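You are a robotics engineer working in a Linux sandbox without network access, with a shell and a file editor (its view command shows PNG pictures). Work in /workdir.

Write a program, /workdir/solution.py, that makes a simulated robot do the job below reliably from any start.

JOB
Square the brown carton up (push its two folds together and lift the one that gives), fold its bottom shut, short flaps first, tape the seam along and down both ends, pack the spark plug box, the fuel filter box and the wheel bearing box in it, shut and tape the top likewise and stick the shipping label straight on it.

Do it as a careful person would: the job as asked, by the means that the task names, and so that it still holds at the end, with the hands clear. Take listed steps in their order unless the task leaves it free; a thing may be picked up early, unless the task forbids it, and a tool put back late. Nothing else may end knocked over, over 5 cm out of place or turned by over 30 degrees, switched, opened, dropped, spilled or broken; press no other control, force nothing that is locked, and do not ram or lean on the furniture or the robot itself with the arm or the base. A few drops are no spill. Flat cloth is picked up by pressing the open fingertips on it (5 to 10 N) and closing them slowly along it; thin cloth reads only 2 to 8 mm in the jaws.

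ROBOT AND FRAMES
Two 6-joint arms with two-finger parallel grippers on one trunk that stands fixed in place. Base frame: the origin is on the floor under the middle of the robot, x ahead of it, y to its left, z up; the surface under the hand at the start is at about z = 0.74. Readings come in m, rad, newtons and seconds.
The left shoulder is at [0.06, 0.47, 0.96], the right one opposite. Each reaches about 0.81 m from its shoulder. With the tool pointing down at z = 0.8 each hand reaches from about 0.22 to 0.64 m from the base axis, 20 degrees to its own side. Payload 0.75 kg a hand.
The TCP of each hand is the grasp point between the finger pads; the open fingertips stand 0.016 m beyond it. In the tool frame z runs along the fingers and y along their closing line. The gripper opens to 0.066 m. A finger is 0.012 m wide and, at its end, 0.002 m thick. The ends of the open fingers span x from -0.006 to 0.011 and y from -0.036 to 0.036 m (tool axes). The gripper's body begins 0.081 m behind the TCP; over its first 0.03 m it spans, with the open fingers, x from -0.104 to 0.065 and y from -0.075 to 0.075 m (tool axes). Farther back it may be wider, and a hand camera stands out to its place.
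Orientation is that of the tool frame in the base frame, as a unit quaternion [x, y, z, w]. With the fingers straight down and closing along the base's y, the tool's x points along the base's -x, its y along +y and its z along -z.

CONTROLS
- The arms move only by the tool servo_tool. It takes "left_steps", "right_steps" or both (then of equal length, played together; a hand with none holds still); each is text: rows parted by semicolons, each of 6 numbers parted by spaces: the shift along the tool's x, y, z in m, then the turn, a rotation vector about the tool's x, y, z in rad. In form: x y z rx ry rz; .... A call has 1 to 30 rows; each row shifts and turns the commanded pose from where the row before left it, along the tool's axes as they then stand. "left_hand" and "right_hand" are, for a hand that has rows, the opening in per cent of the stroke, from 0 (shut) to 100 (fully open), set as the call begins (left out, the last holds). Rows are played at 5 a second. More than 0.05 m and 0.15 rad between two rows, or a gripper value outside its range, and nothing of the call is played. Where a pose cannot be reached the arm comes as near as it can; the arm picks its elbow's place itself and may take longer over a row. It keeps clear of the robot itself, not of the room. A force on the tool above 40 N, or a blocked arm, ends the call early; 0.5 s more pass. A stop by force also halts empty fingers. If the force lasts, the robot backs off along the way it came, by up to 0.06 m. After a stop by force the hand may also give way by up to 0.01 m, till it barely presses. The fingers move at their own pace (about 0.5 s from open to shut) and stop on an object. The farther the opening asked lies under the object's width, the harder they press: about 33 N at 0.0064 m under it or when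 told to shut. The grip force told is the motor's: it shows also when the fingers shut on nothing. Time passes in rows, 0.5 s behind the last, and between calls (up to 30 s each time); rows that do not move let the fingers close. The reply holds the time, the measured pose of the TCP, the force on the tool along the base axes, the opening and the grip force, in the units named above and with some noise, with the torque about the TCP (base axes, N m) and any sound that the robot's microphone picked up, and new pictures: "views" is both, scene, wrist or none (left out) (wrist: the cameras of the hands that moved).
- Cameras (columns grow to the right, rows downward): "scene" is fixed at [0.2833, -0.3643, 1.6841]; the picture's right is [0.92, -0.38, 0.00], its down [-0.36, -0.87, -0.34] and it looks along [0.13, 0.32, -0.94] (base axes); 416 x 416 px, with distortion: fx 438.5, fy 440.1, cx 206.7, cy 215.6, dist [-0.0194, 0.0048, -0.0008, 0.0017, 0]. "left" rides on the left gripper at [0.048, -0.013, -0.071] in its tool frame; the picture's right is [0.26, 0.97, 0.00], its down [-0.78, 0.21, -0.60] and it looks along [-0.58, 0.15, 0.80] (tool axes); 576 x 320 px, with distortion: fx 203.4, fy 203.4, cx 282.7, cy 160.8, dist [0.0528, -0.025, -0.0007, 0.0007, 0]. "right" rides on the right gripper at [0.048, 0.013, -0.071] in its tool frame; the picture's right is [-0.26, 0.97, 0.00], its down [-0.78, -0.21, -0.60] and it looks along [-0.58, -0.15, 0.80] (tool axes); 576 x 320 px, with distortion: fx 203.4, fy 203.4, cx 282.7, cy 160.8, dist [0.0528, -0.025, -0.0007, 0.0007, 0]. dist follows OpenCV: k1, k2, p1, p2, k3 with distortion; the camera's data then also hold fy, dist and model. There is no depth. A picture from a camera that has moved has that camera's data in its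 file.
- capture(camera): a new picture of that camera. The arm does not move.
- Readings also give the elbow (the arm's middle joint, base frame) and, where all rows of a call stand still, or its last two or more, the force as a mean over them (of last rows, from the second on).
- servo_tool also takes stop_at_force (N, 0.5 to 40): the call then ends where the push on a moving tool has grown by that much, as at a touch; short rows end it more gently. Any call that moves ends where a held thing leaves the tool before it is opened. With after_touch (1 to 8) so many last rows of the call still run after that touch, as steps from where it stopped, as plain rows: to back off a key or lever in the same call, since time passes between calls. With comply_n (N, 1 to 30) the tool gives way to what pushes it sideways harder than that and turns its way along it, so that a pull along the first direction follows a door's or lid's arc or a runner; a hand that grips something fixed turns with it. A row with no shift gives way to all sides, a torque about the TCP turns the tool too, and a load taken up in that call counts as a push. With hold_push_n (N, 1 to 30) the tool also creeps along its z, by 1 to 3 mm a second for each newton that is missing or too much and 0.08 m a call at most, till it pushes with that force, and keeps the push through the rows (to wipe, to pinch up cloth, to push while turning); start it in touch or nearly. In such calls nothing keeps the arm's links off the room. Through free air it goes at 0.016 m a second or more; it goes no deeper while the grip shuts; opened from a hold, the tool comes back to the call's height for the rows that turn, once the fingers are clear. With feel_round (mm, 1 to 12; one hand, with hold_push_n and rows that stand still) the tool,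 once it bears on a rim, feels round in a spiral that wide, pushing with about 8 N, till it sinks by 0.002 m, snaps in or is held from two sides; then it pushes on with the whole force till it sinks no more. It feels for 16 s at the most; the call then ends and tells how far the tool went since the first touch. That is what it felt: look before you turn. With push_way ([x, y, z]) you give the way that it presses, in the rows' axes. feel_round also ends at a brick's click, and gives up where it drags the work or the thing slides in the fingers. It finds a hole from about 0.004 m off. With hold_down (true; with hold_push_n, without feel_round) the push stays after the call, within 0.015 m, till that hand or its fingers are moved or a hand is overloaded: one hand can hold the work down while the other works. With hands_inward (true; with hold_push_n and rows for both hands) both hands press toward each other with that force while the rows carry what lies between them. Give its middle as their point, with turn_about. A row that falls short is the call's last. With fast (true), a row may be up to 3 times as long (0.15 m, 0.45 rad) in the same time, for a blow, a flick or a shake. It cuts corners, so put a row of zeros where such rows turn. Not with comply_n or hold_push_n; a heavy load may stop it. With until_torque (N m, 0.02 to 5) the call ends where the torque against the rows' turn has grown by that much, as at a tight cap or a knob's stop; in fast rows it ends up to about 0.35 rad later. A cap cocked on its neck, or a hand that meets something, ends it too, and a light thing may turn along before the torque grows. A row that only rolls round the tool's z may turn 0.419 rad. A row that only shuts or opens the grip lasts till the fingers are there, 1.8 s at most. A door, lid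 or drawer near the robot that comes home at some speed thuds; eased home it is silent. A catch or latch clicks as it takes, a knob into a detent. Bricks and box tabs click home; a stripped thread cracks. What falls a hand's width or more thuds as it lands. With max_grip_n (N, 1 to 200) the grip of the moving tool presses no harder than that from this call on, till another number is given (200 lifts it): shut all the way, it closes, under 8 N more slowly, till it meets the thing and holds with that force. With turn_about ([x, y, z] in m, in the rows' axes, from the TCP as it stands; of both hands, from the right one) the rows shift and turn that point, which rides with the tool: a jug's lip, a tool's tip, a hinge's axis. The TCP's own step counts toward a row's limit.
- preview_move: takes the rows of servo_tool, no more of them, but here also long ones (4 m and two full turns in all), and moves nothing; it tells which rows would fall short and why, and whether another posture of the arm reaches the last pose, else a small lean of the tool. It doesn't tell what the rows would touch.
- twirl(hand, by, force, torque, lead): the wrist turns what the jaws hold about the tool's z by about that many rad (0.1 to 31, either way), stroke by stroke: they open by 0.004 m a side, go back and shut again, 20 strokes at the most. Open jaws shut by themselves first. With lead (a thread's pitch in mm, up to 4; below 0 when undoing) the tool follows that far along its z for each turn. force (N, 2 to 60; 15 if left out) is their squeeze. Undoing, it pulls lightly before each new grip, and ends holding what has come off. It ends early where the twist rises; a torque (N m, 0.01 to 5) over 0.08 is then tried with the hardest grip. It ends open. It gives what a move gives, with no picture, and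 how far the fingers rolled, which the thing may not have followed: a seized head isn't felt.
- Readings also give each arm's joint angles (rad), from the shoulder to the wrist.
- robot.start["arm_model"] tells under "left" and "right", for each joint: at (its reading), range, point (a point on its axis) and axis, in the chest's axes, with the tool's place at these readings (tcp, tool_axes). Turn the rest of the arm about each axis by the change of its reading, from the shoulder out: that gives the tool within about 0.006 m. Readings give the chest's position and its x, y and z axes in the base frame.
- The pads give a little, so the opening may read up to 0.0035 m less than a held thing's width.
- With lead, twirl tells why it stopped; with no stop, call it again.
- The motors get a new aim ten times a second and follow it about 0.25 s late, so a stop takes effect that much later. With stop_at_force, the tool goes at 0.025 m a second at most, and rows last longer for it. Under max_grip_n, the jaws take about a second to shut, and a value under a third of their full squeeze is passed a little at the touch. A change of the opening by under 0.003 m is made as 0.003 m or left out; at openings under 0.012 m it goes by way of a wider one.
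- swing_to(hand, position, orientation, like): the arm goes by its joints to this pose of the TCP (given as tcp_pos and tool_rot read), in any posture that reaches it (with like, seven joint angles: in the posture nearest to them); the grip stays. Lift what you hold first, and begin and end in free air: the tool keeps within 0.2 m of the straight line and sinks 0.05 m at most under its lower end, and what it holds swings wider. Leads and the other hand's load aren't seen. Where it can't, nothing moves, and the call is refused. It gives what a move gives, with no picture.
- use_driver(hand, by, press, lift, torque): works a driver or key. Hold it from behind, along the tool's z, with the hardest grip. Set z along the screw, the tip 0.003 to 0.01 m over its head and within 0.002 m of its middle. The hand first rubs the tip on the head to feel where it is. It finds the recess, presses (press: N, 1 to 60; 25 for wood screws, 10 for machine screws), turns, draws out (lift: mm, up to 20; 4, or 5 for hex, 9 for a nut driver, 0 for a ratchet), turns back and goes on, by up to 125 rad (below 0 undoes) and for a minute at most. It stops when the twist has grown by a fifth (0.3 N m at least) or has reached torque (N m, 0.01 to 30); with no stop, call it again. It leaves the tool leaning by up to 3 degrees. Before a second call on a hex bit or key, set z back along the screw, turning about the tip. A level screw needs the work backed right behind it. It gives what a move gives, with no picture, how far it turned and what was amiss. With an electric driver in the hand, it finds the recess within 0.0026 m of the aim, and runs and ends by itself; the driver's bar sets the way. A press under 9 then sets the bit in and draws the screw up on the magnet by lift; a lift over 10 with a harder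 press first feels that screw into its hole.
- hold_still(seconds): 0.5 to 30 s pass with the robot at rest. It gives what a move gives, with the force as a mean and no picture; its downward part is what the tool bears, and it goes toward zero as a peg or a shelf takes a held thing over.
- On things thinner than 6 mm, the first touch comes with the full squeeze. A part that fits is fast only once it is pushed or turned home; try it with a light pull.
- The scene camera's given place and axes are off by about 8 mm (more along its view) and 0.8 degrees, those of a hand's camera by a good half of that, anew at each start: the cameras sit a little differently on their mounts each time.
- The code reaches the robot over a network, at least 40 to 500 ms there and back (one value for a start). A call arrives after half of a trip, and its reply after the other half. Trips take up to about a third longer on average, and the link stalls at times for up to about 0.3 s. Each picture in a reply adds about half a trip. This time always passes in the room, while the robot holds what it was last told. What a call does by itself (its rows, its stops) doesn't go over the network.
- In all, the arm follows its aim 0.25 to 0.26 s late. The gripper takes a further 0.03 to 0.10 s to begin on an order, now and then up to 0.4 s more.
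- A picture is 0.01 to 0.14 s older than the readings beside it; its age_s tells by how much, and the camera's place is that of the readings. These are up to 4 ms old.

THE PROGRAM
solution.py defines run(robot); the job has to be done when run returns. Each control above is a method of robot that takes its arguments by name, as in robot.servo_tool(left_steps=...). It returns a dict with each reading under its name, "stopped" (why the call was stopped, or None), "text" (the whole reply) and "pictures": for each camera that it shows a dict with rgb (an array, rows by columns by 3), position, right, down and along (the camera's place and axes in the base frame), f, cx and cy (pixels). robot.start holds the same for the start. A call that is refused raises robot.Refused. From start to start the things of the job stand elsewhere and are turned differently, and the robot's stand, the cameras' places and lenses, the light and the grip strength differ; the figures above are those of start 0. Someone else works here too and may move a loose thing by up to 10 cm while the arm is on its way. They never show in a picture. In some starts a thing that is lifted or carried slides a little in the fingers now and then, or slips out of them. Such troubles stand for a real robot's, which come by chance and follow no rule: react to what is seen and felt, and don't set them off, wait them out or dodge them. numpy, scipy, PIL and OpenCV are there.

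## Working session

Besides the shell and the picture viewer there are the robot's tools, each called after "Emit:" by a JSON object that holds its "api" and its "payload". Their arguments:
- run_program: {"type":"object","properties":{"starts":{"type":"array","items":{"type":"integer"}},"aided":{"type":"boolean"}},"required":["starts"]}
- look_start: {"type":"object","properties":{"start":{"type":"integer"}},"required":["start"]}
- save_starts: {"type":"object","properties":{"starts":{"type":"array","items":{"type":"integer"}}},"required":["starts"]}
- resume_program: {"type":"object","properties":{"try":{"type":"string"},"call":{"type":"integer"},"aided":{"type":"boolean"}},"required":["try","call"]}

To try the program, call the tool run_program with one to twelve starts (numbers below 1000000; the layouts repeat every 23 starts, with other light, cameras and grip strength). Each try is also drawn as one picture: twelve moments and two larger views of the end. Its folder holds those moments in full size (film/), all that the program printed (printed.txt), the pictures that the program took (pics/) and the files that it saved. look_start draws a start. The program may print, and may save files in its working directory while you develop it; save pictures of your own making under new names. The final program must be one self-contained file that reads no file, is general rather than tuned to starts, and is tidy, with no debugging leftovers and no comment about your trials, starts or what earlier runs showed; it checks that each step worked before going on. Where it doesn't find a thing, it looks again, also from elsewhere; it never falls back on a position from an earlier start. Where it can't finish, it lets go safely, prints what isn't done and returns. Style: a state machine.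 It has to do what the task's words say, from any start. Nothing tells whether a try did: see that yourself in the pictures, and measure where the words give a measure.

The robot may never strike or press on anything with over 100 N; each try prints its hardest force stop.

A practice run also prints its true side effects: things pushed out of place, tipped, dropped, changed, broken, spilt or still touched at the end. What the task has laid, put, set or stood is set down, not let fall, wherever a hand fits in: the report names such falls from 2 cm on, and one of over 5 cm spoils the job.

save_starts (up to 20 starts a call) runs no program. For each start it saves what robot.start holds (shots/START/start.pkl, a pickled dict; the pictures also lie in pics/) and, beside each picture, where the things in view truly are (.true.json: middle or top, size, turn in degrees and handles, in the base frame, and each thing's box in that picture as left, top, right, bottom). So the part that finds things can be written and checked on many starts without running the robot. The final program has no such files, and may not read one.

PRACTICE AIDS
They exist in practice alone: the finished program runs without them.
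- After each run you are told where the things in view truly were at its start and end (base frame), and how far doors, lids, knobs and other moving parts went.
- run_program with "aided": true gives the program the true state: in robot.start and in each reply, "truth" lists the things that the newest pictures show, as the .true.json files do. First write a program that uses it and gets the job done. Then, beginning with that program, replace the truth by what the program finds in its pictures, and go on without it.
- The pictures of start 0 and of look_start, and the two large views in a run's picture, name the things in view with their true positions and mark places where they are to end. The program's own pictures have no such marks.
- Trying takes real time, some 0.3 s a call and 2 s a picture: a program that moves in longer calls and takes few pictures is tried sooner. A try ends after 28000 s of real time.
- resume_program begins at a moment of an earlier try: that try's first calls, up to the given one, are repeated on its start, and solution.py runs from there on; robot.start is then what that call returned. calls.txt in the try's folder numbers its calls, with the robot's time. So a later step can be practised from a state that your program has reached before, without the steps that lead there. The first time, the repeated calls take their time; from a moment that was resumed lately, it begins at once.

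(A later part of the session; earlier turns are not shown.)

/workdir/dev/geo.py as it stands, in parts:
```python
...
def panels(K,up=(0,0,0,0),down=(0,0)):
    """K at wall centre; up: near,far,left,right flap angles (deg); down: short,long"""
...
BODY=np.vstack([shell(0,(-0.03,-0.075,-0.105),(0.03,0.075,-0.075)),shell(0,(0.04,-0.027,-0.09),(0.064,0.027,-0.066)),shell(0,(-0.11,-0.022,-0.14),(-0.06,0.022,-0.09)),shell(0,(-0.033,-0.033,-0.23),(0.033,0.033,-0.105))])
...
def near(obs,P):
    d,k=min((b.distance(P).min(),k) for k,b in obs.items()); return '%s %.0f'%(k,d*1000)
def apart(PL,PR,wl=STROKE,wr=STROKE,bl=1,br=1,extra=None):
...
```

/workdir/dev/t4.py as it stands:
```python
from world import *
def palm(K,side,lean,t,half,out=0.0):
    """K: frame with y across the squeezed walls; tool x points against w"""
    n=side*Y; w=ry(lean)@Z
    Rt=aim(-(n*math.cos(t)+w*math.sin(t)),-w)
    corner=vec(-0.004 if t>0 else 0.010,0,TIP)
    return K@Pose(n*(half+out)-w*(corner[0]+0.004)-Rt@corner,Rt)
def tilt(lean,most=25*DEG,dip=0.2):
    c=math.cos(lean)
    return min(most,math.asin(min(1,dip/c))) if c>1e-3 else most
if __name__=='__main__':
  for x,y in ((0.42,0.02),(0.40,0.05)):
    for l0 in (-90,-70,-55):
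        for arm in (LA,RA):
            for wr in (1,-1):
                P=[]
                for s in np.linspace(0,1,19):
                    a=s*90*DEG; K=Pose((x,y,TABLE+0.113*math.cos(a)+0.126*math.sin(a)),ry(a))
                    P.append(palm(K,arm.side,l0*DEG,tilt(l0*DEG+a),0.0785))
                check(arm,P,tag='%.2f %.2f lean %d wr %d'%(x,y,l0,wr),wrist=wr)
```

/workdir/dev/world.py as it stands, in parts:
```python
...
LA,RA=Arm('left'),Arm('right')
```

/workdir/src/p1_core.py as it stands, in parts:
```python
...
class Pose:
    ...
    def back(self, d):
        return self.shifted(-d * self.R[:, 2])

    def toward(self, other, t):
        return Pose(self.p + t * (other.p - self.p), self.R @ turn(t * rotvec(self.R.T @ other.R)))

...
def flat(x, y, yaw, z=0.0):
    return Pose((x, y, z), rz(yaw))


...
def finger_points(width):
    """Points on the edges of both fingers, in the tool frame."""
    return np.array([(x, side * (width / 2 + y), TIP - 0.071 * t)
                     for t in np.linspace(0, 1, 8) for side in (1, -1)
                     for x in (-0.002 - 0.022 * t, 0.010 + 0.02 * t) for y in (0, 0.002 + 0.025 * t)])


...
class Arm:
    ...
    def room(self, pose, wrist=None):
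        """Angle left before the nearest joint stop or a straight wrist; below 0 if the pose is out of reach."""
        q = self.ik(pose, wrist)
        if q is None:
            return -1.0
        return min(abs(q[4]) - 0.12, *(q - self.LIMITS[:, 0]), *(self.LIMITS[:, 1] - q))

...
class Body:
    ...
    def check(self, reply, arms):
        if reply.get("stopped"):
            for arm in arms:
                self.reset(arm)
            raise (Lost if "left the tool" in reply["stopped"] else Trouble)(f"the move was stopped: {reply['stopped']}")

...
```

```bash
cd /workdir
cat > dev/steps.py <<'EOF'
from geo import *
from t4 import palm,tilt
def short2(K,side,d,h,y,tau,lean,width=STROKE):
    """inner fingertip d inside the hinge and h above it, y toward the other side; lean: toward the middle"""
    R=ry(-side*lean*DEG)@aim(vec(0,-side*math.sin(tau*DEG),-math.cos(tau*DEG)),side*Y)
    inner=-np.sign(R[0,1])*side
    return K@Pose(vec(side*(0.11-d),-side*y,0.0475+h)-R@vec(0.002,inner*(width/2+0.002),TIP),R)
SH=[(-0.03,0.10,0.0,48,20),(-0.028,0.063,0.004,44,20),(-0.008,0.063,0.004,42,20),(0.018,0.058,0.004,36,12),(0.04,0.046,0.002,28,3),(0.05,0.032,0.0,25,0),(0.05,0.026,0.036,25,0),(0.044,0.0,0.04,25,0),(0.033,-0.028,0.04,25,0)]
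SF=[(0,0),(0,0),(-2,-2),(-3,-2.5),(-2.5,-2.5),(-1.8,-3),(-1.6,-3),(0,-4),(2.5,-3)]
def level(K,side,d,h,pitch,x=0.0):
    R=aim(vec(0,-side*math.cos(pitch*DEG),-math.sin(pitch*DEG)),-Z)
    return K@Pose(vec(x,side*(0.075-d),0.051+h)-R@vec(0.006,0,TIP),R)
LG=[(-0.03,0.058,12),(-0.004,0.058,12),(0.017,0.056,12),(0.037,0.046,13),(0.052,0.028,14),(0.058,0.008,40)]
if __name__=='__main__':
    K=flat(0.415,0.04,25*DEG,0.866)
    for k in SH+[(0.008,-0.028,0.04,25,0,0.012)]:
        a=max(0,math.degrees(math.atan2(k[0],k[1]))); O=panels(K,(a,a,0,0)); P={s:short2(K,s,*k) for s in (1,-1)}; w=k[5] if len(k)>5 else STROKE
        print(k,'a %.0f'%a,[(near(O,P[r.side]@BODY),near(O,P[r.side]@finger_points(w)),round(r.room(P[r.side])/DEG)) for r in (LA,RA)],'apart %.0f'%(1000*apart(P[1],P[-1],w,w)))
    for wr in (1,-1):
      for k in LG:
        a=max(0,math.degrees(math.atan2(k[0],k[1]))); O=panels(K,(90,90,a,a)); P={s:level(K,s,*k) for s in (1,-1)}
        print(wr,k,'a %.0f'%a,[(near(O,P[r.side]@BODY),round(r.room(P[r.side],wr)/DEG),(r.ik(P[r.side],wr)[3:]/DEG).round()) for r in (LA,RA)],'apart %.0f'%(1000*apart(P[1],P[-1],bl=wr,br=wr)))
    for arm in (LA,RA):
        P=[]
        for s in np.linspace(0,1,19):
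            a=s*90*DEG; k=flat(0.433,0.02,0).toward(K,s); k.p[2]=TABLE+0.113*math.cos(a)+0.126*math.sin(a)
            P.append(palm(k@Pose(R=ry(a)),arm.side,-70*DEG,tilt(-70*DEG+a),0.0785))
        check(arm,P+[P[-1].back(0.04)],wrist=-1)
EOF
cd dev && python3 steps.py | sed 's/array//g; s/  */ /g'
```

```text
(-0.03, 0.1, 0.0, 48, 20) a 0 [('leftF 46', 'farF 32', 26), ('rightF 46', 'nearF 32', 46)] apart 174
(-0.028, 0.063, 0.004, 44, 20) a 0 [('leftF 14', 'farF 2', 24), ('rightF 14', 'nearF 2', 48)] apart 158
(-0.008, 0.063, 0.004, 42, 20) a 0 [('leftF 17', 'farF -0', 25), ('rightF 17', 'nearF -0', 45)] apart 120
(0.018, 0.058, 0.004, 36, 12) a 17 [('leftF 18', 'farF -2', 36), ('rightF 18', 'nearF -2', 43)] apart 82
(0.04, 0.046, 0.002, 28, 3) a 41 [('leftF 16', 'farF -1', 40), ('rightF 16', 'nearF -1', 42)] apart 56
(0.05, 0.032, 0.0, 25, 0) a 57 [('leftF 7', 'farF -2', 38), ('rightF 7', 'nearF -2', 41)] apart 44
(0.05, 0.026, 0.036, 25, 0) a 63 [('leftF 16', 'farF -1', 29), ('rightF 16', 'nearF -1', 36)] apart 40
(0.044, 0.0, 0.04, 25, 0) a 90 [('leftF 14', 'farF -2', 27), ('rightF 14', 'nearF -2', 36)] apart 52
(0.033, -0.028, 0.04, 25, 0) a 130 [('leftF 14', 'farF -1', 25), ('rightF 14', 'nearF -1', 36)] apart 74
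(0.008, -0.028, 0.04, 25, 0, 0.012) a 164 [('leftF 14', 'farF -2', 25), ('rightF 14', 'nearF -2', 36)] apart 70
1 (-0.03, 0.058, 12) a 0 [('leftF 113', 23, ([ 134., 46., -152.])), ('rightF 113', 25, ([ 79., 86., -110.]))] apart 207
1 (-0.004, 0.058, 12) a 0 [('leftF 88', 22, ([ 137., 44., -153.])), ('rightF 88', 25, ([ 80., 84., -109.]))] apart 155
1 (0.017, 0.056, 12) a 17 [('leftF 74', 22, ([ 139., 43., -153.])), ('rightF 74', 24, ([ 80., 82., -109.]))] apart 113
1 (0.037, 0.046, 13) a 39 [('leftW 53', 21, ([ 140., 41., -154.])), ('rightW 53', 23, ([ 80., 79., -109.]))] apart 72
1 (0.052, 0.028, 14) a 62 [('leftW 35', 19, ([ 142., 41., -155.])), ('rightW 35', 21, ([ 80., 77., -109.]))] apart 42
1 (0.058, 0.008, 40) a 82 [('leftW 40', 11, ([ 63., 18., -75.])), ('rightW 40', 23, ([ 51., 73., -89.]))] apart 24
-1 (-0.03, 0.058, 12) a 0 [('leftF 113', 40, ([-46., -46., 28.])), ('rightF 113', 19, ([-101., -86., 70.]))] apart 207
-1 (-0.004, 0.058, 12) a 0 [('leftF 88', 37, ([-43., -44., 27.])), ('rightF 88', 21, ([-100., -84., 71.]))] apart 155
-1 (0.017, 0.056, 12) a 17 [('leftF 74', 36, ([-41., -43., 27.])), ('rightF 74', 23, ([-100., -82., 71.]))] apart 113
-1 (0.037, 0.046, 13) a 39 [('leftW 53', 34, ([-40., -41., 26.])), ('rightW 53', 23, ([-100., -79., 71.]))] apart 72
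-1 (0.052, 0.028, 14) a 62 [('leftW 35', 34, ([-38., -41., 25.])), ('rightW 35', 21, ([-100., -77., 71.]))] apart 42
-1 (0.058, 0.008, 40) a 82 [('leftW 40', 11, ([-117., -18., 105.])), ('rightW 40', 23, ([-129., -73., 91.]))] apart 24
 left room 33 jump 8 [ 28. 24. 121. -52. -67. -58.] [ 33. 37. 139. -39. -58. 32.] {}
 right room 9 jump 11 [ 23. 35. 58. -103. -90. -58.] [ 36. 61. 116. -35. -55. 82.] {}
```

```bash
cd /workdir && ls && ls dev src && wc -l src/*.py dev/*.py
```

```text
dev
kin0.py
pics
runs
shots
solution.py
src
start0
tab.py
v
dev:
__pycache__
base.py
bot.py
cam.py
design.py
e1.py
e10.py
e11.py
e12.py
e13.py
e14.py
e15.py
e16.py
e17.py
e2.py
e3.py
e4.py
e5.py
e6.py
e7.py
e8.py
e9.py
felt.py
fit1.py
fric.py
geo.py
harness.py
lg.sh
load.py
mont.py
ortho.py
pnp.py
s1.py
show.py
steps.py
t1.py
t2.py
t3.py
t4.py
truth0.py
use.sh
world.py

src:
p1_core.py
p2_survey.py
  439 src/p1_core.py
  240 src/p2_survey.py
   42 dev/base.py
   28 dev/bot.py
   33 dev/cam.py
   47 dev/design.py
   27 dev/e1.py
   11 dev/e10.py
   19 dev/e11.py
   18 dev/e12.py
   39 dev/e13.py
   36 dev/e14.py
   41 dev/e15.py
   25 dev/e16.py
   26 dev/e17.py
   11 dev/e2.py
   16 dev/e3.py
   28 dev/e4.py
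   20 dev/e5.py
   47 dev/e6.py
   25 dev/e7.py
   18 dev/e8.py
   22 dev/e9.py
   16 dev/felt.py
   45 dev/fit1.py
   16 dev/fric.py
   47 dev/geo.py
   65 dev/harness.py
   23 dev/load.py
   15 dev/mont.py
   11 dev/ortho.py
   62 dev/pnp.py
   17 dev/s1.py
    7 dev/show.py
   28 dev/steps.py
   14 dev/t1.py
   14 dev/t2.py
   10 dev/t3.py
   20 dev/t4.py
   20 dev/truth0.py
   29 dev/world.py
 1717 total
```

```bash
cd /workdir && cat src/p1_core.py
```

```text
import math

import cv2
import numpy as np
from scipy import ndimage
from scipy.optimize import least_squares
from scipy.spatial.transform import Rotation

DEG = math.pi / 180
X, Y, Z = np.eye(3)
DOWN = np.diag([-1.0, 1.0, -1.0])
TABLE = 0.74
BOARD_TOP = TABLE + 0.006
TIP = 0.016                      # fingertips beyond the TCP
STROKE = 0.066


class Trouble(Exception):
    """A step did not work out."""


class Lost(Trouble):
    """What the fingers held has left them."""


# ---------------------------------------------------------------- geometry

def vec(*a):
    return np.array(a, float)


def unit(v):
    v = np.asarray(v, float)
    return v / np.linalg.norm(v)


def wrap(a, period=2 * math.pi):
    return (a + period / 2) % period - period / 2


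def turn(v):
    """Rotation matrix of a rotation vector."""
    return cv2.Rodrigues(np.asarray(v, float).copy())[0]


def rotvec(R):
    return Rotation.from_matrix(R).as_rotvec()


def rx(a):
    c, s = math.cos(a), math.sin(a)
    return np.array([[1, 0, 0], [0, c, -s], [0, s, c]])


def ry(a):
    c, s = math.cos(a), math.sin(a)
    return np.array([[c, 0, s], [0, 1, 0], [-s, 0, c]])


def rz(a):
    c, s = math.cos(a), math.sin(a)
    return np.array([[c, -s, 0], [s, c, 0], [0, 0, 1]])


def aim(z, x):
    """Rotation whose z is given and whose x lies as near to the given one as it can."""
    z = unit(z)
    x = unit(x - z * (z @ x))
    return np.column_stack([x, np.cross(z, x), z])


class Pose:
    def __init__(self, p=(0, 0, 0), R=None):
        self.p = np.array(p, float)
        self.R = np.eye(3) if R is None else np.array(R, float)

    def __matmul__(self, other):
        if isinstance(other, Pose):
            return Pose(self.p + self.R @ other.p, self.R @ other.R)
        return np.asarray(other, float) @ self.R.T + self.p

    def inv(self):
        return Pose(-self.R.T @ self.p, self.R.T)

    def shifted(self, d):
        return Pose(self.p + d, self.R)

    def back(self, d):
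        return self.shifted(-d * self.R[:, 2])

    def toward(self, other, t):
        return Pose(self.p + t * (other.p - self.p), self.R @ turn(t * rotvec(self.R.T @ other.R)))

    def gap(self, other):
        return np.linalg.norm(other.p - self.p), np.linalg.norm(rotvec(self.R.T @ other.R))

    @property
    def yaw(self):
        return math.atan2(self.R[1, 0], self.R[0, 0])


def nudge(v):
    return Pose(v[:3], turn(v[3:6]))


def flat(x, y, yaw, z=0.0):
    return Pose((x, y, z), rz(yaw))


def tip_at(p, R):
    """Pose of the TCP that puts the middle of the fingertips at p."""
    return Pose(p, R).back(TIP)


class Block:
    """An upright box standing on the table, given by its footprint and height."""

    def __init__(self, place, length, width, height):
        self.frame = Pose((*place.p[:2], TABLE + height / 2), place.R)
        self.half = vec(length, width, height) / 2

    def distance(self, points):
        out = abs(self.frame.inv() @ points) - self.half
        return np.linalg.norm(np.maximum(out, 0), axis=-1) + np.minimum(out.max(-1), 0)


def lattice(low, high, step=0.02):
    axes = [np.linspace(a, b, math.ceil((b - a) / step) + 1) for a, b in zip(low, high)]
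    return np.stack(np.meshgrid(*axes, indexing="ij"), -1).reshape(-1, 3)


def finger_points(width):
    """Points on the edges of both fingers, in the tool frame."""
    return np.array([(x, side * (width / 2 + y), TIP - 0.071 * t)
                     for t in np.linspace(0, 1, 8) for side in (1, -1)
                     for x in (-0.002 - 0.022 * t, 0.010 + 0.02 * t) for y in (0, 0.002 + 0.025 * t)])


HAND_BODY = np.vstack([lattice((-0.03, -0.075, -0.105), (0.03, 0.075, -0.075)),
                       lattice((0.04, -0.027, -0.09), (0.064, 0.027, -0.066)),
                       lattice((-0.11, -0.022, -0.14), (-0.06, 0.022, -0.09)),
                       lattice((-0.033, -0.033, -0.23), (0.033, 0.033, -0.105), 0.033)])


# ---------------------------------------------------------------- arms

class Arm:
    """Kinematics of one arm, with the errors that the survey finds in its readings."""

    LIMITS = np.array([[-3.054, 3.054], [-1.815, 1.2217], [0.2, 3.106],
                       [-3.054, 3.054], [-1.83, 2.199], [-3.054, 3.054]])
    UPPER, FORE, HAND = vec(0.0596, 0, 0.3), 0.3, 0.1998
    SOFTNESS = vec(0.38, 0.205, 0.17, 0.68, 0.3, 3.5) * DEG        # per N m
    push = np.zeros(3)                                             # force that the fingertips are to exert

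    def __init__(self, name):
        self.name = name
        self.side = 1 if name == "left" else -1
        self.shoulder = vec(0.06, 0.47 * self.side, 0.96)
        self.errors = np.zeros(18)        # joint zeros, place of the base, seat of the camera
        self.q = self.goal = self.sent = None
        self.width = STROKE
        self.drift = np.zeros(6)          # what the model of sag and friction misses
        self.slack = np.zeros(6)          # side of its friction that each joint rests on
        self.anchored = False

    def chain(self, q):
        """Nominal tool pose, and a point and the direction of each joint's axis."""
        s = -self.side
        R0 = rz(s * q[0])
        R1 = R0 @ ry(q[1])
        R2 = R1 @ ry(q[2])
        R3 = R2 @ rz(s * q[3])
        R4 = R3 @ ry(q[4])
        elbow = self.shoulder + R1 @ self.UPPER
        wrist = elbow + R2[:, 2] * self.FORE
        tool = Pose(wrist + R4[:, 2] * self.HAND, R4 @ rz(s * q[5]))
        points = np.array([self.shoulder, self.shoulder, elbow, wrist, wrist, wrist])
        axes = np.array([s * Z, R0[:, 1], R0[:, 1], s * R2[:, 2], R3[:, 1], s * R4[:, 2]])
        return tool, points, axes

    def base(self, errors):
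        R = turn(errors[9:12])
        return Pose(self.shoulder + errors[6:9] - R @ self.shoulder, R)

    def fk(self, q, errors=None):
        errors = self.errors if errors is None else errors
        return self.base(errors) @ self.chain(q + errors[:6])[0]

    @property
    def wrist(self):
        """The way that the wrist is bent: 1 or -1."""
        return 1 if self.goal is None or self.goal[4] > 0 else -1

    def ik(self, pose, wrist=None):
        """Joint readings that put the tool at the pose, or None."""
        q = self.solve(self.base(self.errors).inv() @ pose, wrist or self.wrist)
        return None if q is None else q - self.errors[:6]

    def solve(self, pose, wrist):
        s = -self.side
        w = pose.p - pose.R[:, 2] * self.HAND - self.shoulder
        upper, crook = np.linalg.norm(self.UPPER), math.atan2(self.UPPER[0], self.UPPER[2])
        c = (w @ w - upper ** 2 - self.FORE ** 2) / (2 * upper * self.FORE)
        if abs(c) > 1:
            return None
        bend, swing = math.acos(c), math.atan2(w[1], w[0])
        lean = (math.atan2(math.hypot(w[0], w[1]), w[2]) - crook
                - math.atan2(self.FORE * math.sin(bend), upper + self.FORE * c))
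        M = (rz(swing) @ ry(lean + bend + crook)).T @ pose.R
        return vec(s * swing, lean, bend + crook, s * math.atan2(wrist * M[1, 2], wrist * M[0, 2]),
                   wrist * math.acos(min(1.0, max(-1.0, M[2, 2]))), s * math.atan2(wrist * M[2, 1], -wrist * M[2, 0]))

    def room(self, pose, wrist=None):
        """Angle left before the nearest joint stop or a straight wrist; below 0 if the pose is out of reach."""
        q = self.ik(pose, wrist)
        if q is None:
            return -1.0
        return min(abs(q[4]) - 0.12, *(q - self.LIMITS[:, 0]), *(self.LIMITS[:, 1] - q))

    def give(self, q):
        """Sag and friction band of each joint, in rad."""
        tool, points, axes = self.chain(q)
        elbow, wrist = points[2], points[3]
        load = np.zeros(6)
        for mass, centre, borne in ((0.8, 0.3 * self.shoulder + 0.7 * elbow, 2),
                                    (0.73, 0.38 * elbow + 0.62 * wrist, 3),
                                    (0.72, wrist + tool.R @ vec(-0.01, 0, 0.069), 6)):
            moments = np.cross(centre - points[:borne], -9.81 * mass * Z)
            load[:borne] += (moments * axes[:borne]).sum(1)
        sag = vec(0, 0.205, 0.103, 0.8, 0.7, 0) * DEG * load
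        sag -= self.SOFTNESS * (np.cross(tool @ (TIP * Z) - points, self.push) * axes).sum(1)
        return sag, vec(0.18, 0.68 + 0.07 * abs(load[1]), 0.5, 0.17, 0.3, 0.27) * DEG

    def command(self, q):
        """Nominal pose to ask for, so that the joints come to rest at q."""
        self.slack = np.clip(self.slack + (q - self.goal) / (0.25 * DEG), -1, 1)
        self.goal = q
        sag, band = self.give(q)
        return self.chain(q - sag + band * self.slack + self.drift)[0]

    @property
    def pose(self):
        return self.fk(self.q)

    @property
    def target(self):
        return self.fk(self.goal)


# ---------------------------------------------------------------- cameras

class View:
    """One picture with the pose of its camera."""

    def __init__(self, picture, arm=None):
        self.rgb = np.asarray(picture["rgb"])
        self.focal = vec(picture["f"], picture.get("fy", picture["f"]))
        self.centre = vec(picture["cx"], picture["cy"])
        self.dist = np.asarray(picture.get("dist", np.zeros(5)), float)
        u, _, v = np.linalg.svd(np.column_stack([picture[k] for k in ("right", "down", "along")]))
        self.told = self.pose = Pose(picture["position"], u @ v)
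        self.arm = arm
        if arm is not None:
            self.q, self.width = arm.q.copy(), arm.width
            self.seat = arm.chain(self.q)[0].inv() @ self.told

    def placed(self, errors):
        if self.arm is None:
            return self.told @ nudge(errors)
        return self.arm.fk(self.q, errors) @ self.seat @ nudge(errors[12:])

    def project(self, points):
        """Pixels of the points; those behind or far beside the camera land outside the picture."""
        local = (np.asarray(points, float).reshape(-1, 3) - self.pose.p) @ self.pose.R
        x, y = (local[:, :2] / np.maximum(local[:, 2:], 1e-4)).T
        r2 = np.minimum(x * x + y * y, 3.0)
        k1, k2, p1, p2, k3 = self.dist
        gain = 1 + r2 * (k1 + r2 * (k2 + r2 * k3))
        uv = np.column_stack([x * gain + 2 * p1 * x * y + p2 * (r2 + 2 * x * x),
                              y * gain + 2 * p2 * x * y + p1 * (r2 + 2 * y * y)])
        uv[local[:, 2] < 0.005] = -1e4
        return np.clip(uv * self.focal + self.centre, -1e4, 1e4)

    def sights(self, uv):
        """Unit rays through the pixels, in the camera's frame."""
        K = np.array([[self.focal[0], 0, self.centre[0]], [0, self.focal[1], self.centre[1]], [0, 0, 1]])
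        n = cv2.undistortPoints(np.asarray(uv, float).reshape(-1, 1, 2), K, self.dist).reshape(-1, 2)
        rays = np.column_stack([n, np.ones(len(n))])
        return rays / np.linalg.norm(rays, axis=1, keepdims=True)

    def on_level(self, uv, z):
        rays = self.sights(uv) @ self.pose.R.T
        return self.pose.p + rays * ((z - self.pose.p[2]) / rays[:, 2:])

    def sample(self, image, points, shape):
        uv = self.project(points).reshape(*shape, 2).astype(np.float32)
        return cv2.remap(image, uv[..., 0], uv[..., 1], cv2.INTER_LINEAR)


# ---------------------------------------------------------------- motion

class Body:
    """Moves the arms along paths of true tool poses and takes pictures."""

    ROW = 0.2

    def __init__(self, robot):
        self.robot = robot
        self.left, self.right = Arm("left"), Arm("right")
        self.arms = {"left": self.left, "right": self.right}
        self.scene_errors = np.zeros(6)
        self.read(robot.start)
        for arm in self.arms.values():
            self.reset(arm)

    def read(self, reply):
        for name, arm in self.arms.items():
            if name + "_tcp_pos" not in reply:
                continue
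            arm.width = float(reply[name + "_grip_width"])
            arm.force = np.array(reply[name + "_ft_force"], float)
            q = np.delete(np.array(reply[name + "_joint angles"], float), 2)
            arm.q = q
        return reply

    def call(self, control, **arguments):
        try:
            return self.read(getattr(self.robot, control)(**arguments))
        except self.robot.Refused as refusal:
            raise Trouble(f"{control} was refused: {refusal}")

    @staticmethod
    def reset(arm):
        arm.goal, arm.sent = arm.q.copy(), arm.chain(arm.q)[0]
        arm.drift, arm.slack, arm.push, arm.anchored = np.zeros(6), np.zeros(6), np.zeros(3), False

    def look(self, camera):
        picture = self.call("capture", camera=camera)
        picture = picture["pictures"][camera] if "pictures" in picture else picture
        view = View(picture, self.arms.get(camera))
        view.pose = view.placed(self.scene_errors if view.arm is None else view.arm.errors)
        return view

    def swing(self, arm, q):
        """Goes by the joints, in free air. This also fixes where the commanded pose is."""
        arm.goal = arm.q.copy()
        asked = arm.command(q)
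        try:
            reply = self.call("swing_to", hand=arm.name, position=asked.p.tolist(),
                              orientation=Rotation.from_matrix(asked.R).as_quat().tolist(),
                              like=np.insert(q, 2, 0.0).tolist())
        except Trouble:
            self.reset(arm)
            raise
        arm.sent, arm.anchored = asked, True
        self.check(reply, [arm])

    def check(self, reply, arms):
        if reply.get("stopped"):
            for arm in arms:
                self.reset(arm)
            raise (Lost if "left the tool" in reply["stopped"] else Trouble)(f"the move was stopped: {reply['stopped']}")

    def play(self, joints, push=None, **options):
        """Plays rows of joint readings; joints maps each moving arm to its rows, push to its force at their end."""
        count = len(next(iter(joints.values())))
        ramps = {arm: np.linspace(arm.push, force, count + 1)[1:] for arm, force in (push or {}).items()}
        joints = {**{arm: [arm.goal] * count for arm in ramps}, **joints}
        rows = {arm: [] for arm in joints}
        for n, stations in enumerate(zip(*joints.values())):
            steps = {}
            for arm, q in zip(joints, stations):
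                if arm in ramps:
                    arm.push = ramps[arm][n]
                asked = arm.command(q)
                steps[arm], arm.sent = arm.sent.inv() @ asked, asked
            gaps = np.array([Pose().gap(step) for step in steps.values()])
            parts = max(1, math.ceil((gaps / (0.049, 0.148)).max()))
            for arm, step in steps.items():
                spin = rotvec(step.R) / parts
                rows[arm] += [np.r_[turn(-i * spin) @ step.p / parts, spin] for i in range(parts)]
        for first in range(0, len(next(iter(rows.values()))), 30):
            texts = {arm.name + "_steps": "; ".join(" ".join(f"{v:.6f}" for v in row) for row in part[first:first + 30])
                     for arm, part in rows.items()}
            self.check(self.call("servo_tool", views="none", **texts, **options), joints)

    def move(self, paths, speed=0.12, spin=0.5, **options):
        """Follows straight lines through the poses; paths maps each moving arm to as many of them."""
        paths = {arm: [path] if isinstance(path, Pose) else list(path) for arm, path in paths.items()}
        joints = {arm: [] for arm in paths}
        last = {arm: arm.target for arm in paths}
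        for goals in zip(*paths.values()):
            gaps = [last[arm].gap(goal) for arm, goal in zip(paths, goals)]
            count = max(1, *(math.ceil(max(d / speed, a / spin) / self.ROW - 1e-6) for d, a in gaps))
            for arm, goal in zip(paths, goals):
                for i in range(1, count + 1):
                    pose = last[arm].toward(goal, i / count)
                    q = arm.ik(pose)
                    if arm.room(pose) < 0 or abs(q - (joints[arm] or [arm.goal])[-1]).max() > 1.0:
                        raise Trouble(f"the {arm.name} arm cannot follow a path near {pose.p.round(3)}")
                    joints[arm].append(q)
                last[arm] = goal
        self.play(joints, **options)

    def sweep(self, goals, speed=0.2, spin=0.65):
        """Goes straight through joint space; goals maps each moving arm to its joint readings."""
        shares = np.linspace(0, 1, 21)
        count = 1
        for arm, q in goals.items():
            poses = [arm.fk(arm.goal + t * (q - arm.goal)) for t in shares]
            far, turned = np.max([a.gap(b) for a, b in zip(poses, poses[1:])], axis=0) * 20
            count = max(count, math.ceil(max(far / speed, turned / spin, abs(q - arm.goal).max() / 1.2) / self.ROW))
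        self.play({arm: list(np.linspace(arm.goal, q, count + 1)[1:]) for arm, q in goals.items()})

    def settle(self, *arms, within=0.0015, tries=3):
        """Takes up what sag and friction have left, in free air."""
        for _ in range(tries):
            off = [arm for arm in arms if arm.pose.gap(arm.target)[0] > within]
            if any(arm.pose.gap(arm.target)[0] > 0.009 for arm in off):
                raise Trouble("a hand is held up by something")
            if not off:
                return
            for arm in off:
                miss = arm.goal - arm.q
                far = abs(miss) > 0.12 * DEG
                onward = far & (np.sign(miss) * arm.slack > 0.5)
                arm.drift += np.where(onward, miss, 0.0)
                arm.slack = np.where(far, np.sign(miss), arm.slack)
            self.play({arm: [arm.goal] for arm in off})

    def press(self, push, rows=4):
        """Changes the force that the fingertips exert where they are."""
        self.play({arm: [arm.goal] * rows for arm in push}, push)

    def grip(self, arm, width, force=200):
        """Sets the opening and waits for the fingers."""
        self.play({arm: [arm.goal] * 3}, max_grip_n=force,
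                  **{arm.name + "_hand": float(np.clip(100 * width / STROKE, 0, 100))})
```

```bash
cd /workdir && cat src/p2_survey.py
```

```text
# ---------------------------------------------------------------- colours and edges

def ratios(view):
    """Brightness, and log ratios of red to green and green to blue, for each pixel."""
    if not hasattr(view, "ratios"):
        r, g, b = np.moveaxis(cv2.GaussianBlur(view.rgb.astype(np.float32), (0, 0), 1.0) + 4, 2, 0)
        view.ratios = g - 4, np.log(r / g), np.log(g / b)
    return view.ratios


def table_mask(view):
    light, rg, gb = ratios(view)
    return (rg < -0.07) & (gb > -0.1) & (gb < 0.35) & (light > 35)


def tan_mask(view):
    light, rg, gb = ratios(view)
    return (rg > 0.07) & (rg < 0.45) & (gb > 0.15) & (gb < 0.8) & (light > 45)


def pick(image, uv):
    return ndimage.map_coordinates(image, [uv[:, 1], uv[:, 0]], order=1, output=np.float32)


def ridge_points(image, least):
    """Sub-pixel places where the image rises most steeply, and the way it rises there."""
    gx, gy = (cv2.GaussianBlur(cv2.Sobel(image, cv2.CV_32F, i, 1 - i) / 8, (0, 0), 0.7) for i in (1, 0))
    slope = np.hypot(gx, gy)
    v, u = np.nonzero(slope > least)
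    uv, peak = np.column_stack([u, v]).astype(float), slope[v, u]
    way = np.column_stack([gx[v, u], gy[v, u]]) / peak[:, None]
    before, after = pick(slope, uv - way), pick(slope, uv + way)
    keep = (peak > before) & (peak >= after)
    uv += way * (0.5 * (before - after) / np.minimum(before - 2 * peak + after, -1e-9))[:, None]
    return uv[keep], way[keep]


def tan_edges(view):
    """Rays to the border between card or wood and the table, and its inward normals."""
    r, g, _ = np.moveaxis(cv2.GaussianBlur(view.rgb.astype(np.float32), (0, 0), 1.0), 2, 0)
    uv, way = ridge_points((r - g) / cv2.GaussianBlur(r + g + 8, (0, 0), 3), 0.018)
    keep = ((pick(tan_mask(view).astype(np.float32), uv + 3.5 * way) > 0.9)
            & (pick(table_mask(view).astype(np.float32), uv - 3.5 * way) > 0.9))
    if not keep.any():
        return np.zeros((0, 3)), np.zeros((0, 2))
    return view.sights(uv[keep][::3]), way[keep][::3]


# ---------------------------------------------------------------- survey

class Slab:
    """A flat tan thing on the table: the flat carton or a board.

    Each stretch of its outline is given as: outward normal, from and to along the side, and the
    distance out and height of its upper and of its lower edge.
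    """

    def __init__(self, size, stretches, near, reach, yaws):
        self.size, self.near, self.reach, self.yaws = size, near, reach, yaws
        self.normals = np.array([s[0] for s in stretches])
        self.figures = np.array([s[1:] for s in stretches])
        self.place = None

    def sides(self, place, eye):
        """Both ends and the outward normal of each stretch, as seen from the eye."""
        frame = flat(*place, TABLE)
        eye = frame.inv() @ eye
        first, last, out1, z1, out2, z2 = self.figures.T
        out = self.normals @ eye
        upper = (out1 - out) / (eye[2] - z1) > (out2 - out) / (eye[2] - z2)
        middle = self.normals * np.where(upper, out1, out2)[:, None] + np.where(upper, z1, z2)[:, None] * Z
        along = abs(self.normals[:, [1, 0, 2]])
        return (frame @ (middle + along * first[:, None]), frame @ (middle + along * last[:, None]),
                self.normals @ frame.R.T)


def board(size, near):
    a, b = size[0] / 2, size[1] / 2
    stretches = [(n, -along, along, out, 0.006, out, 0.0005) for n, out, along in
                 ((X, a, b), (-X, a, b), (Y, b, a), (-Y, b, a))]
    return Slab(size, stretches, near, 0.16, (-90, 90))


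def flat_carton():
    stretches = [(Y, -0.045, 0.045, 0.185, 0.006, 0.185, 0.0005), (-Y, -0.045, 0.045, 0.185, 0.012, 0.185, 0.005)]
    for n in (X, -X):
        flap = sorted(n[0] * vec(0.055, 0.12))
        stretches += [(n, 0.04, 0.18, 0.1225, 0.009, 0.1258, 0.002), (n, -0.03, 0.03, 0.1258, 0.012, 0.1258, 0.0005),
                      (n, -0.18, -0.04, 0.1258, 0.012, 0.1225, 0.003),
                      (Y, *flap, 0.182, 0.006, 0.182, 0.0005), (-Y, *flap, 0.182, 0.012, 0.182, 0.005)]
    return Slab((0.252, 0.366), stretches, (0.45, 0.02), 0.16, (-45, 46))


class Plan:
    """A level grid of points over the table."""

    def __init__(self, low, high, step):
        self.step = step
        self.xs, self.ys = (np.arange(a, b, step) for a, b in zip(low, high))
        self.x, self.y = np.meshgrid(self.xs, self.ys, indexing="ij")

    def warp(self, view, image, z):
        points = np.stack([self.x, self.y, np.full_like(self.x, z)], -1)
        return view.sample(image.astype(np.float32), points, self.x.shape)

    def box_kernel(self, size, yaw, rim):
        """Masks of a turned rectangle and of a rim round it."""
        n = int((math.hypot(*size) / 2 + rim) / self.step) + 1
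        x, y = np.meshgrid(*[np.arange(-n, n + 1) * self.step] * 2, indexing="ij")
        c, s = math.cos(yaw), math.sin(yaw)
        out = np.maximum(abs(c * x + s * y) - size[0] / 2, abs(c * y - s * x) - size[1] / 2)
        return (out <= 0).astype(np.float32), ((out > 0) & (out < rim)).astype(np.float32), out

    def best(self, score, allowed):
        i = np.unravel_index(np.argmax(np.where(allowed, score, -np.inf)), score.shape)
        return score[i], self.x[i], self.y[i]


def correlate(image, kernel):
    return cv2.filter2D(image, -1, kernel, borderType=cv2.BORDER_CONSTANT)


def guess_slabs(views, slabs):
    """Rough places of the slabs, from a plan of tan and table votes."""
    plan = Plan((0.1, -0.7), (0.9, 0.7), 0.005)
    tan = sum(plan.warp(v, tan_mask(v), BOARD_TOP) for v in views)
    table = sum(plan.warp(v, table_mask(v), BOARD_TOP) for v in views)
    bare, wood = table / (tan + table + 0.5), tan / (tan + table + 0.5)
    for slab in slabs:
        allowed = np.hypot(plan.x - slab.near[0], plan.y - slab.near[1]) < slab.reach
        found = []
        for yaw in np.arange(*slab.yaws, 3) * DEG:
            inside, rim, out = plan.box_kernel(slab.size, yaw, 0.02)
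            border = inside * (out > -0.02)
            score = (correlate(bare, rim / rim.sum() - inside / inside.sum() - border / border.sum())
                     + correlate(wood, border / border.sum()))
            found.append((*plan.best(score, allowed), yaw))
        score, *slab.place = max(found)
        if score < 0.5:
            raise Trouble("the flat carton and the two boards were not all seen")
        local = flat(*slab.place).inv() @ np.stack([plan.x, plan.y, 0 * plan.x], -1)
        taken = (abs(local[..., :2]) < vec(*slab.size) / 2).all(-1)
        bare[taken], wood[taken] = 0.5, 0.0


def outlines(slabs, places, eye):
    return [np.vstack(part) for part in zip(*(s.sides(p, eye) for s, p in zip(slabs, places)))]


def side_planes(start, end, eye):
    normals = np.cross(start - eye, end - eye)
    return normals / np.linalg.norm(normals, axis=1, keepdims=True)


def match_sides(pose, rays, inward, sides, gate):
    """For each edge ray the side that it belongs to, or -1."""
    start, end, outward = sides
    planes = side_planes(start, end, pose.p)
    planes *= -np.sign((planes * outward).sum(1))[:, None]
    rays = rays @ pose.R.T
    hits = pose.p + rays * ((BOARD_TOP - pose.p[2]) / np.minimum(rays[:, 2:], -1e-3))
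    along = ((hits[:, None] - start) * (end - start)).sum(2) / ((end - start) ** 2).sum(1)
    facing = (planes @ pose.R)[:, :2]
    facing /= np.linalg.norm(facing, axis=1, keepdims=True)
    miss = abs(rays @ planes.T)
    miss[(abs(along - 0.5) > 0.5 + 0.3 * gate / np.linalg.norm(end - start, axis=1))
         | (inward @ facing.T < 0.9)] = np.inf
    return np.where(miss.min(1) < gate, miss.argmin(1), -1)


def calibrate(body, views, slabs):
    """Fits the errors of both arms and all cameras, and the slabs' places, to the edges in the views."""
    arm_spread = np.r_[0.02, 0.01, 0.012, 0.05, 0.04, 0.025, [0.005] * 3, 0.006, 0.01, 0.002, [0.005] * 3, [0.006] * 3]
    spread = np.r_[arm_spread, arm_spread, 0.005, 0.005, 0.012, [0.009] * 3, [1.0] * 3 * len(slabs)]
    spans = {body.left: slice(0, 18), body.right: slice(18, 36), None: slice(36, 42)}
    prior = np.r_[np.zeros(42), np.ravel([s.place for s in slabs])]
    edges = [tan_edges(v) for v in views]

    def misses(x, view, rays, which):
        pose = view.placed(x[spans[view.arm]])
        start, end, _ = outlines(slabs, x[42:].reshape(-1, 3), view.told.p)
        return ((rays @ pose.R.T) * side_planes(start, end, pose.p)[which]).sum(1) * view.focal[0]

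    x = prior.copy()
    for gate in (30, 24, 18, 13, 9, 6, 4, 3, 2.5, 2.5):
        H, g = np.diag(spread ** -2), (x - prior) / spread ** 2
        shares = []
        for view, (rays, inward) in zip(views, edges):
            view.pose = view.placed(x[spans[view.arm]])
            sides = outlines(slabs, x[42:].reshape(-1, 3), view.pose.p)
            which = match_sides(view.pose, rays, inward, sides, gate / view.focal[0])
            shares.append(((which >= 0).sum(), len(which)))
            rays, which = rays[which >= 0], which[which >= 0]
            r = misses(x, view, rays, which)
            columns = np.r_[np.arange(42)[spans[view.arm]], 42:len(x)]
            J = np.column_stack([misses(x + 1e-5 * np.eye(len(x))[c], view, rays, which) - r for c in columns]) / 1e-5
            weight = 0.15 / (1 + (3 * r / gate) ** 2) / (gate / 2.5) ** 2
            H[np.ix_(columns, columns)] += J.T @ (J * weight[:, None])
            g[columns] += J.T @ (weight * r)
        x -= np.linalg.solve(H, g)
    for arm in body.arms.values():
        arm.errors = x[spans[arm]].copy()
    body.scene_errors = x[36:42].copy()
    for view in views:
        view.pose = view.placed(x[spans[view.arm]])
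    for slab, place in zip(slabs, x[42:].reshape(-1, 3)):
        slab.place = place
    return np.array(shares)


def make_slabs():
    return [flat_carton(), board((0.35, 0.16), (0.48, 0.35)), board((0.35, 0.22), (0.45, -0.32))]


REST = vec(-0.25, -0.55, 2.1, 0.0, 1.45, -0.25)
SURVEY = np.array([[-0.1, -0.62, 2.72, 0.88, 0.62, -2.67], [0.47, 0.66, 1.12, -0.36, 1.72, -2.66],
                   [0.8, 0.15, 1.86, -0.09, 1.02, -2.01], [1.45, -0.12, 2.28, -1.48, 1.39, -1.31],
                   [0.53, 0.13, 2.0, -0.58, 0.57, -0.91], [0.7, -0.14, 2.55, 1.94, 0.48, -0.6],
                   [0.56, 0.3, 1.58, 0.39, 1.71, -0.1], [0.95, -0.11, 2.12, 0.13, 0.63, 0.89],
                   [0.18, 0.18, 1.89, 1.17, 1.17, 1.93], [0.54, 0.56, 1.17, 0.04, 1.48, 2.02]])


def survey(body):
    """Looks at the table from many sides, calibrates, and returns the slabs and the views."""
    arms = (body.left, body.right)
    for arm in arms:
        body.swing(arm, REST)
    views = [body.look("scene")]
    for q in SURVEY:
        body.sweep({arm: q for arm in arms})
        body.call("hold_still", seconds=0.5)
        views += [body.look(arm.name) for arm in arms]
    body.sweep({arm: REST for arm in arms})
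    slabs = make_slabs()
    for _ in range(2):
        guess_slabs(views, slabs)
        shares = calibrate(body, views, slabs)
    return slabs, views, shares
```

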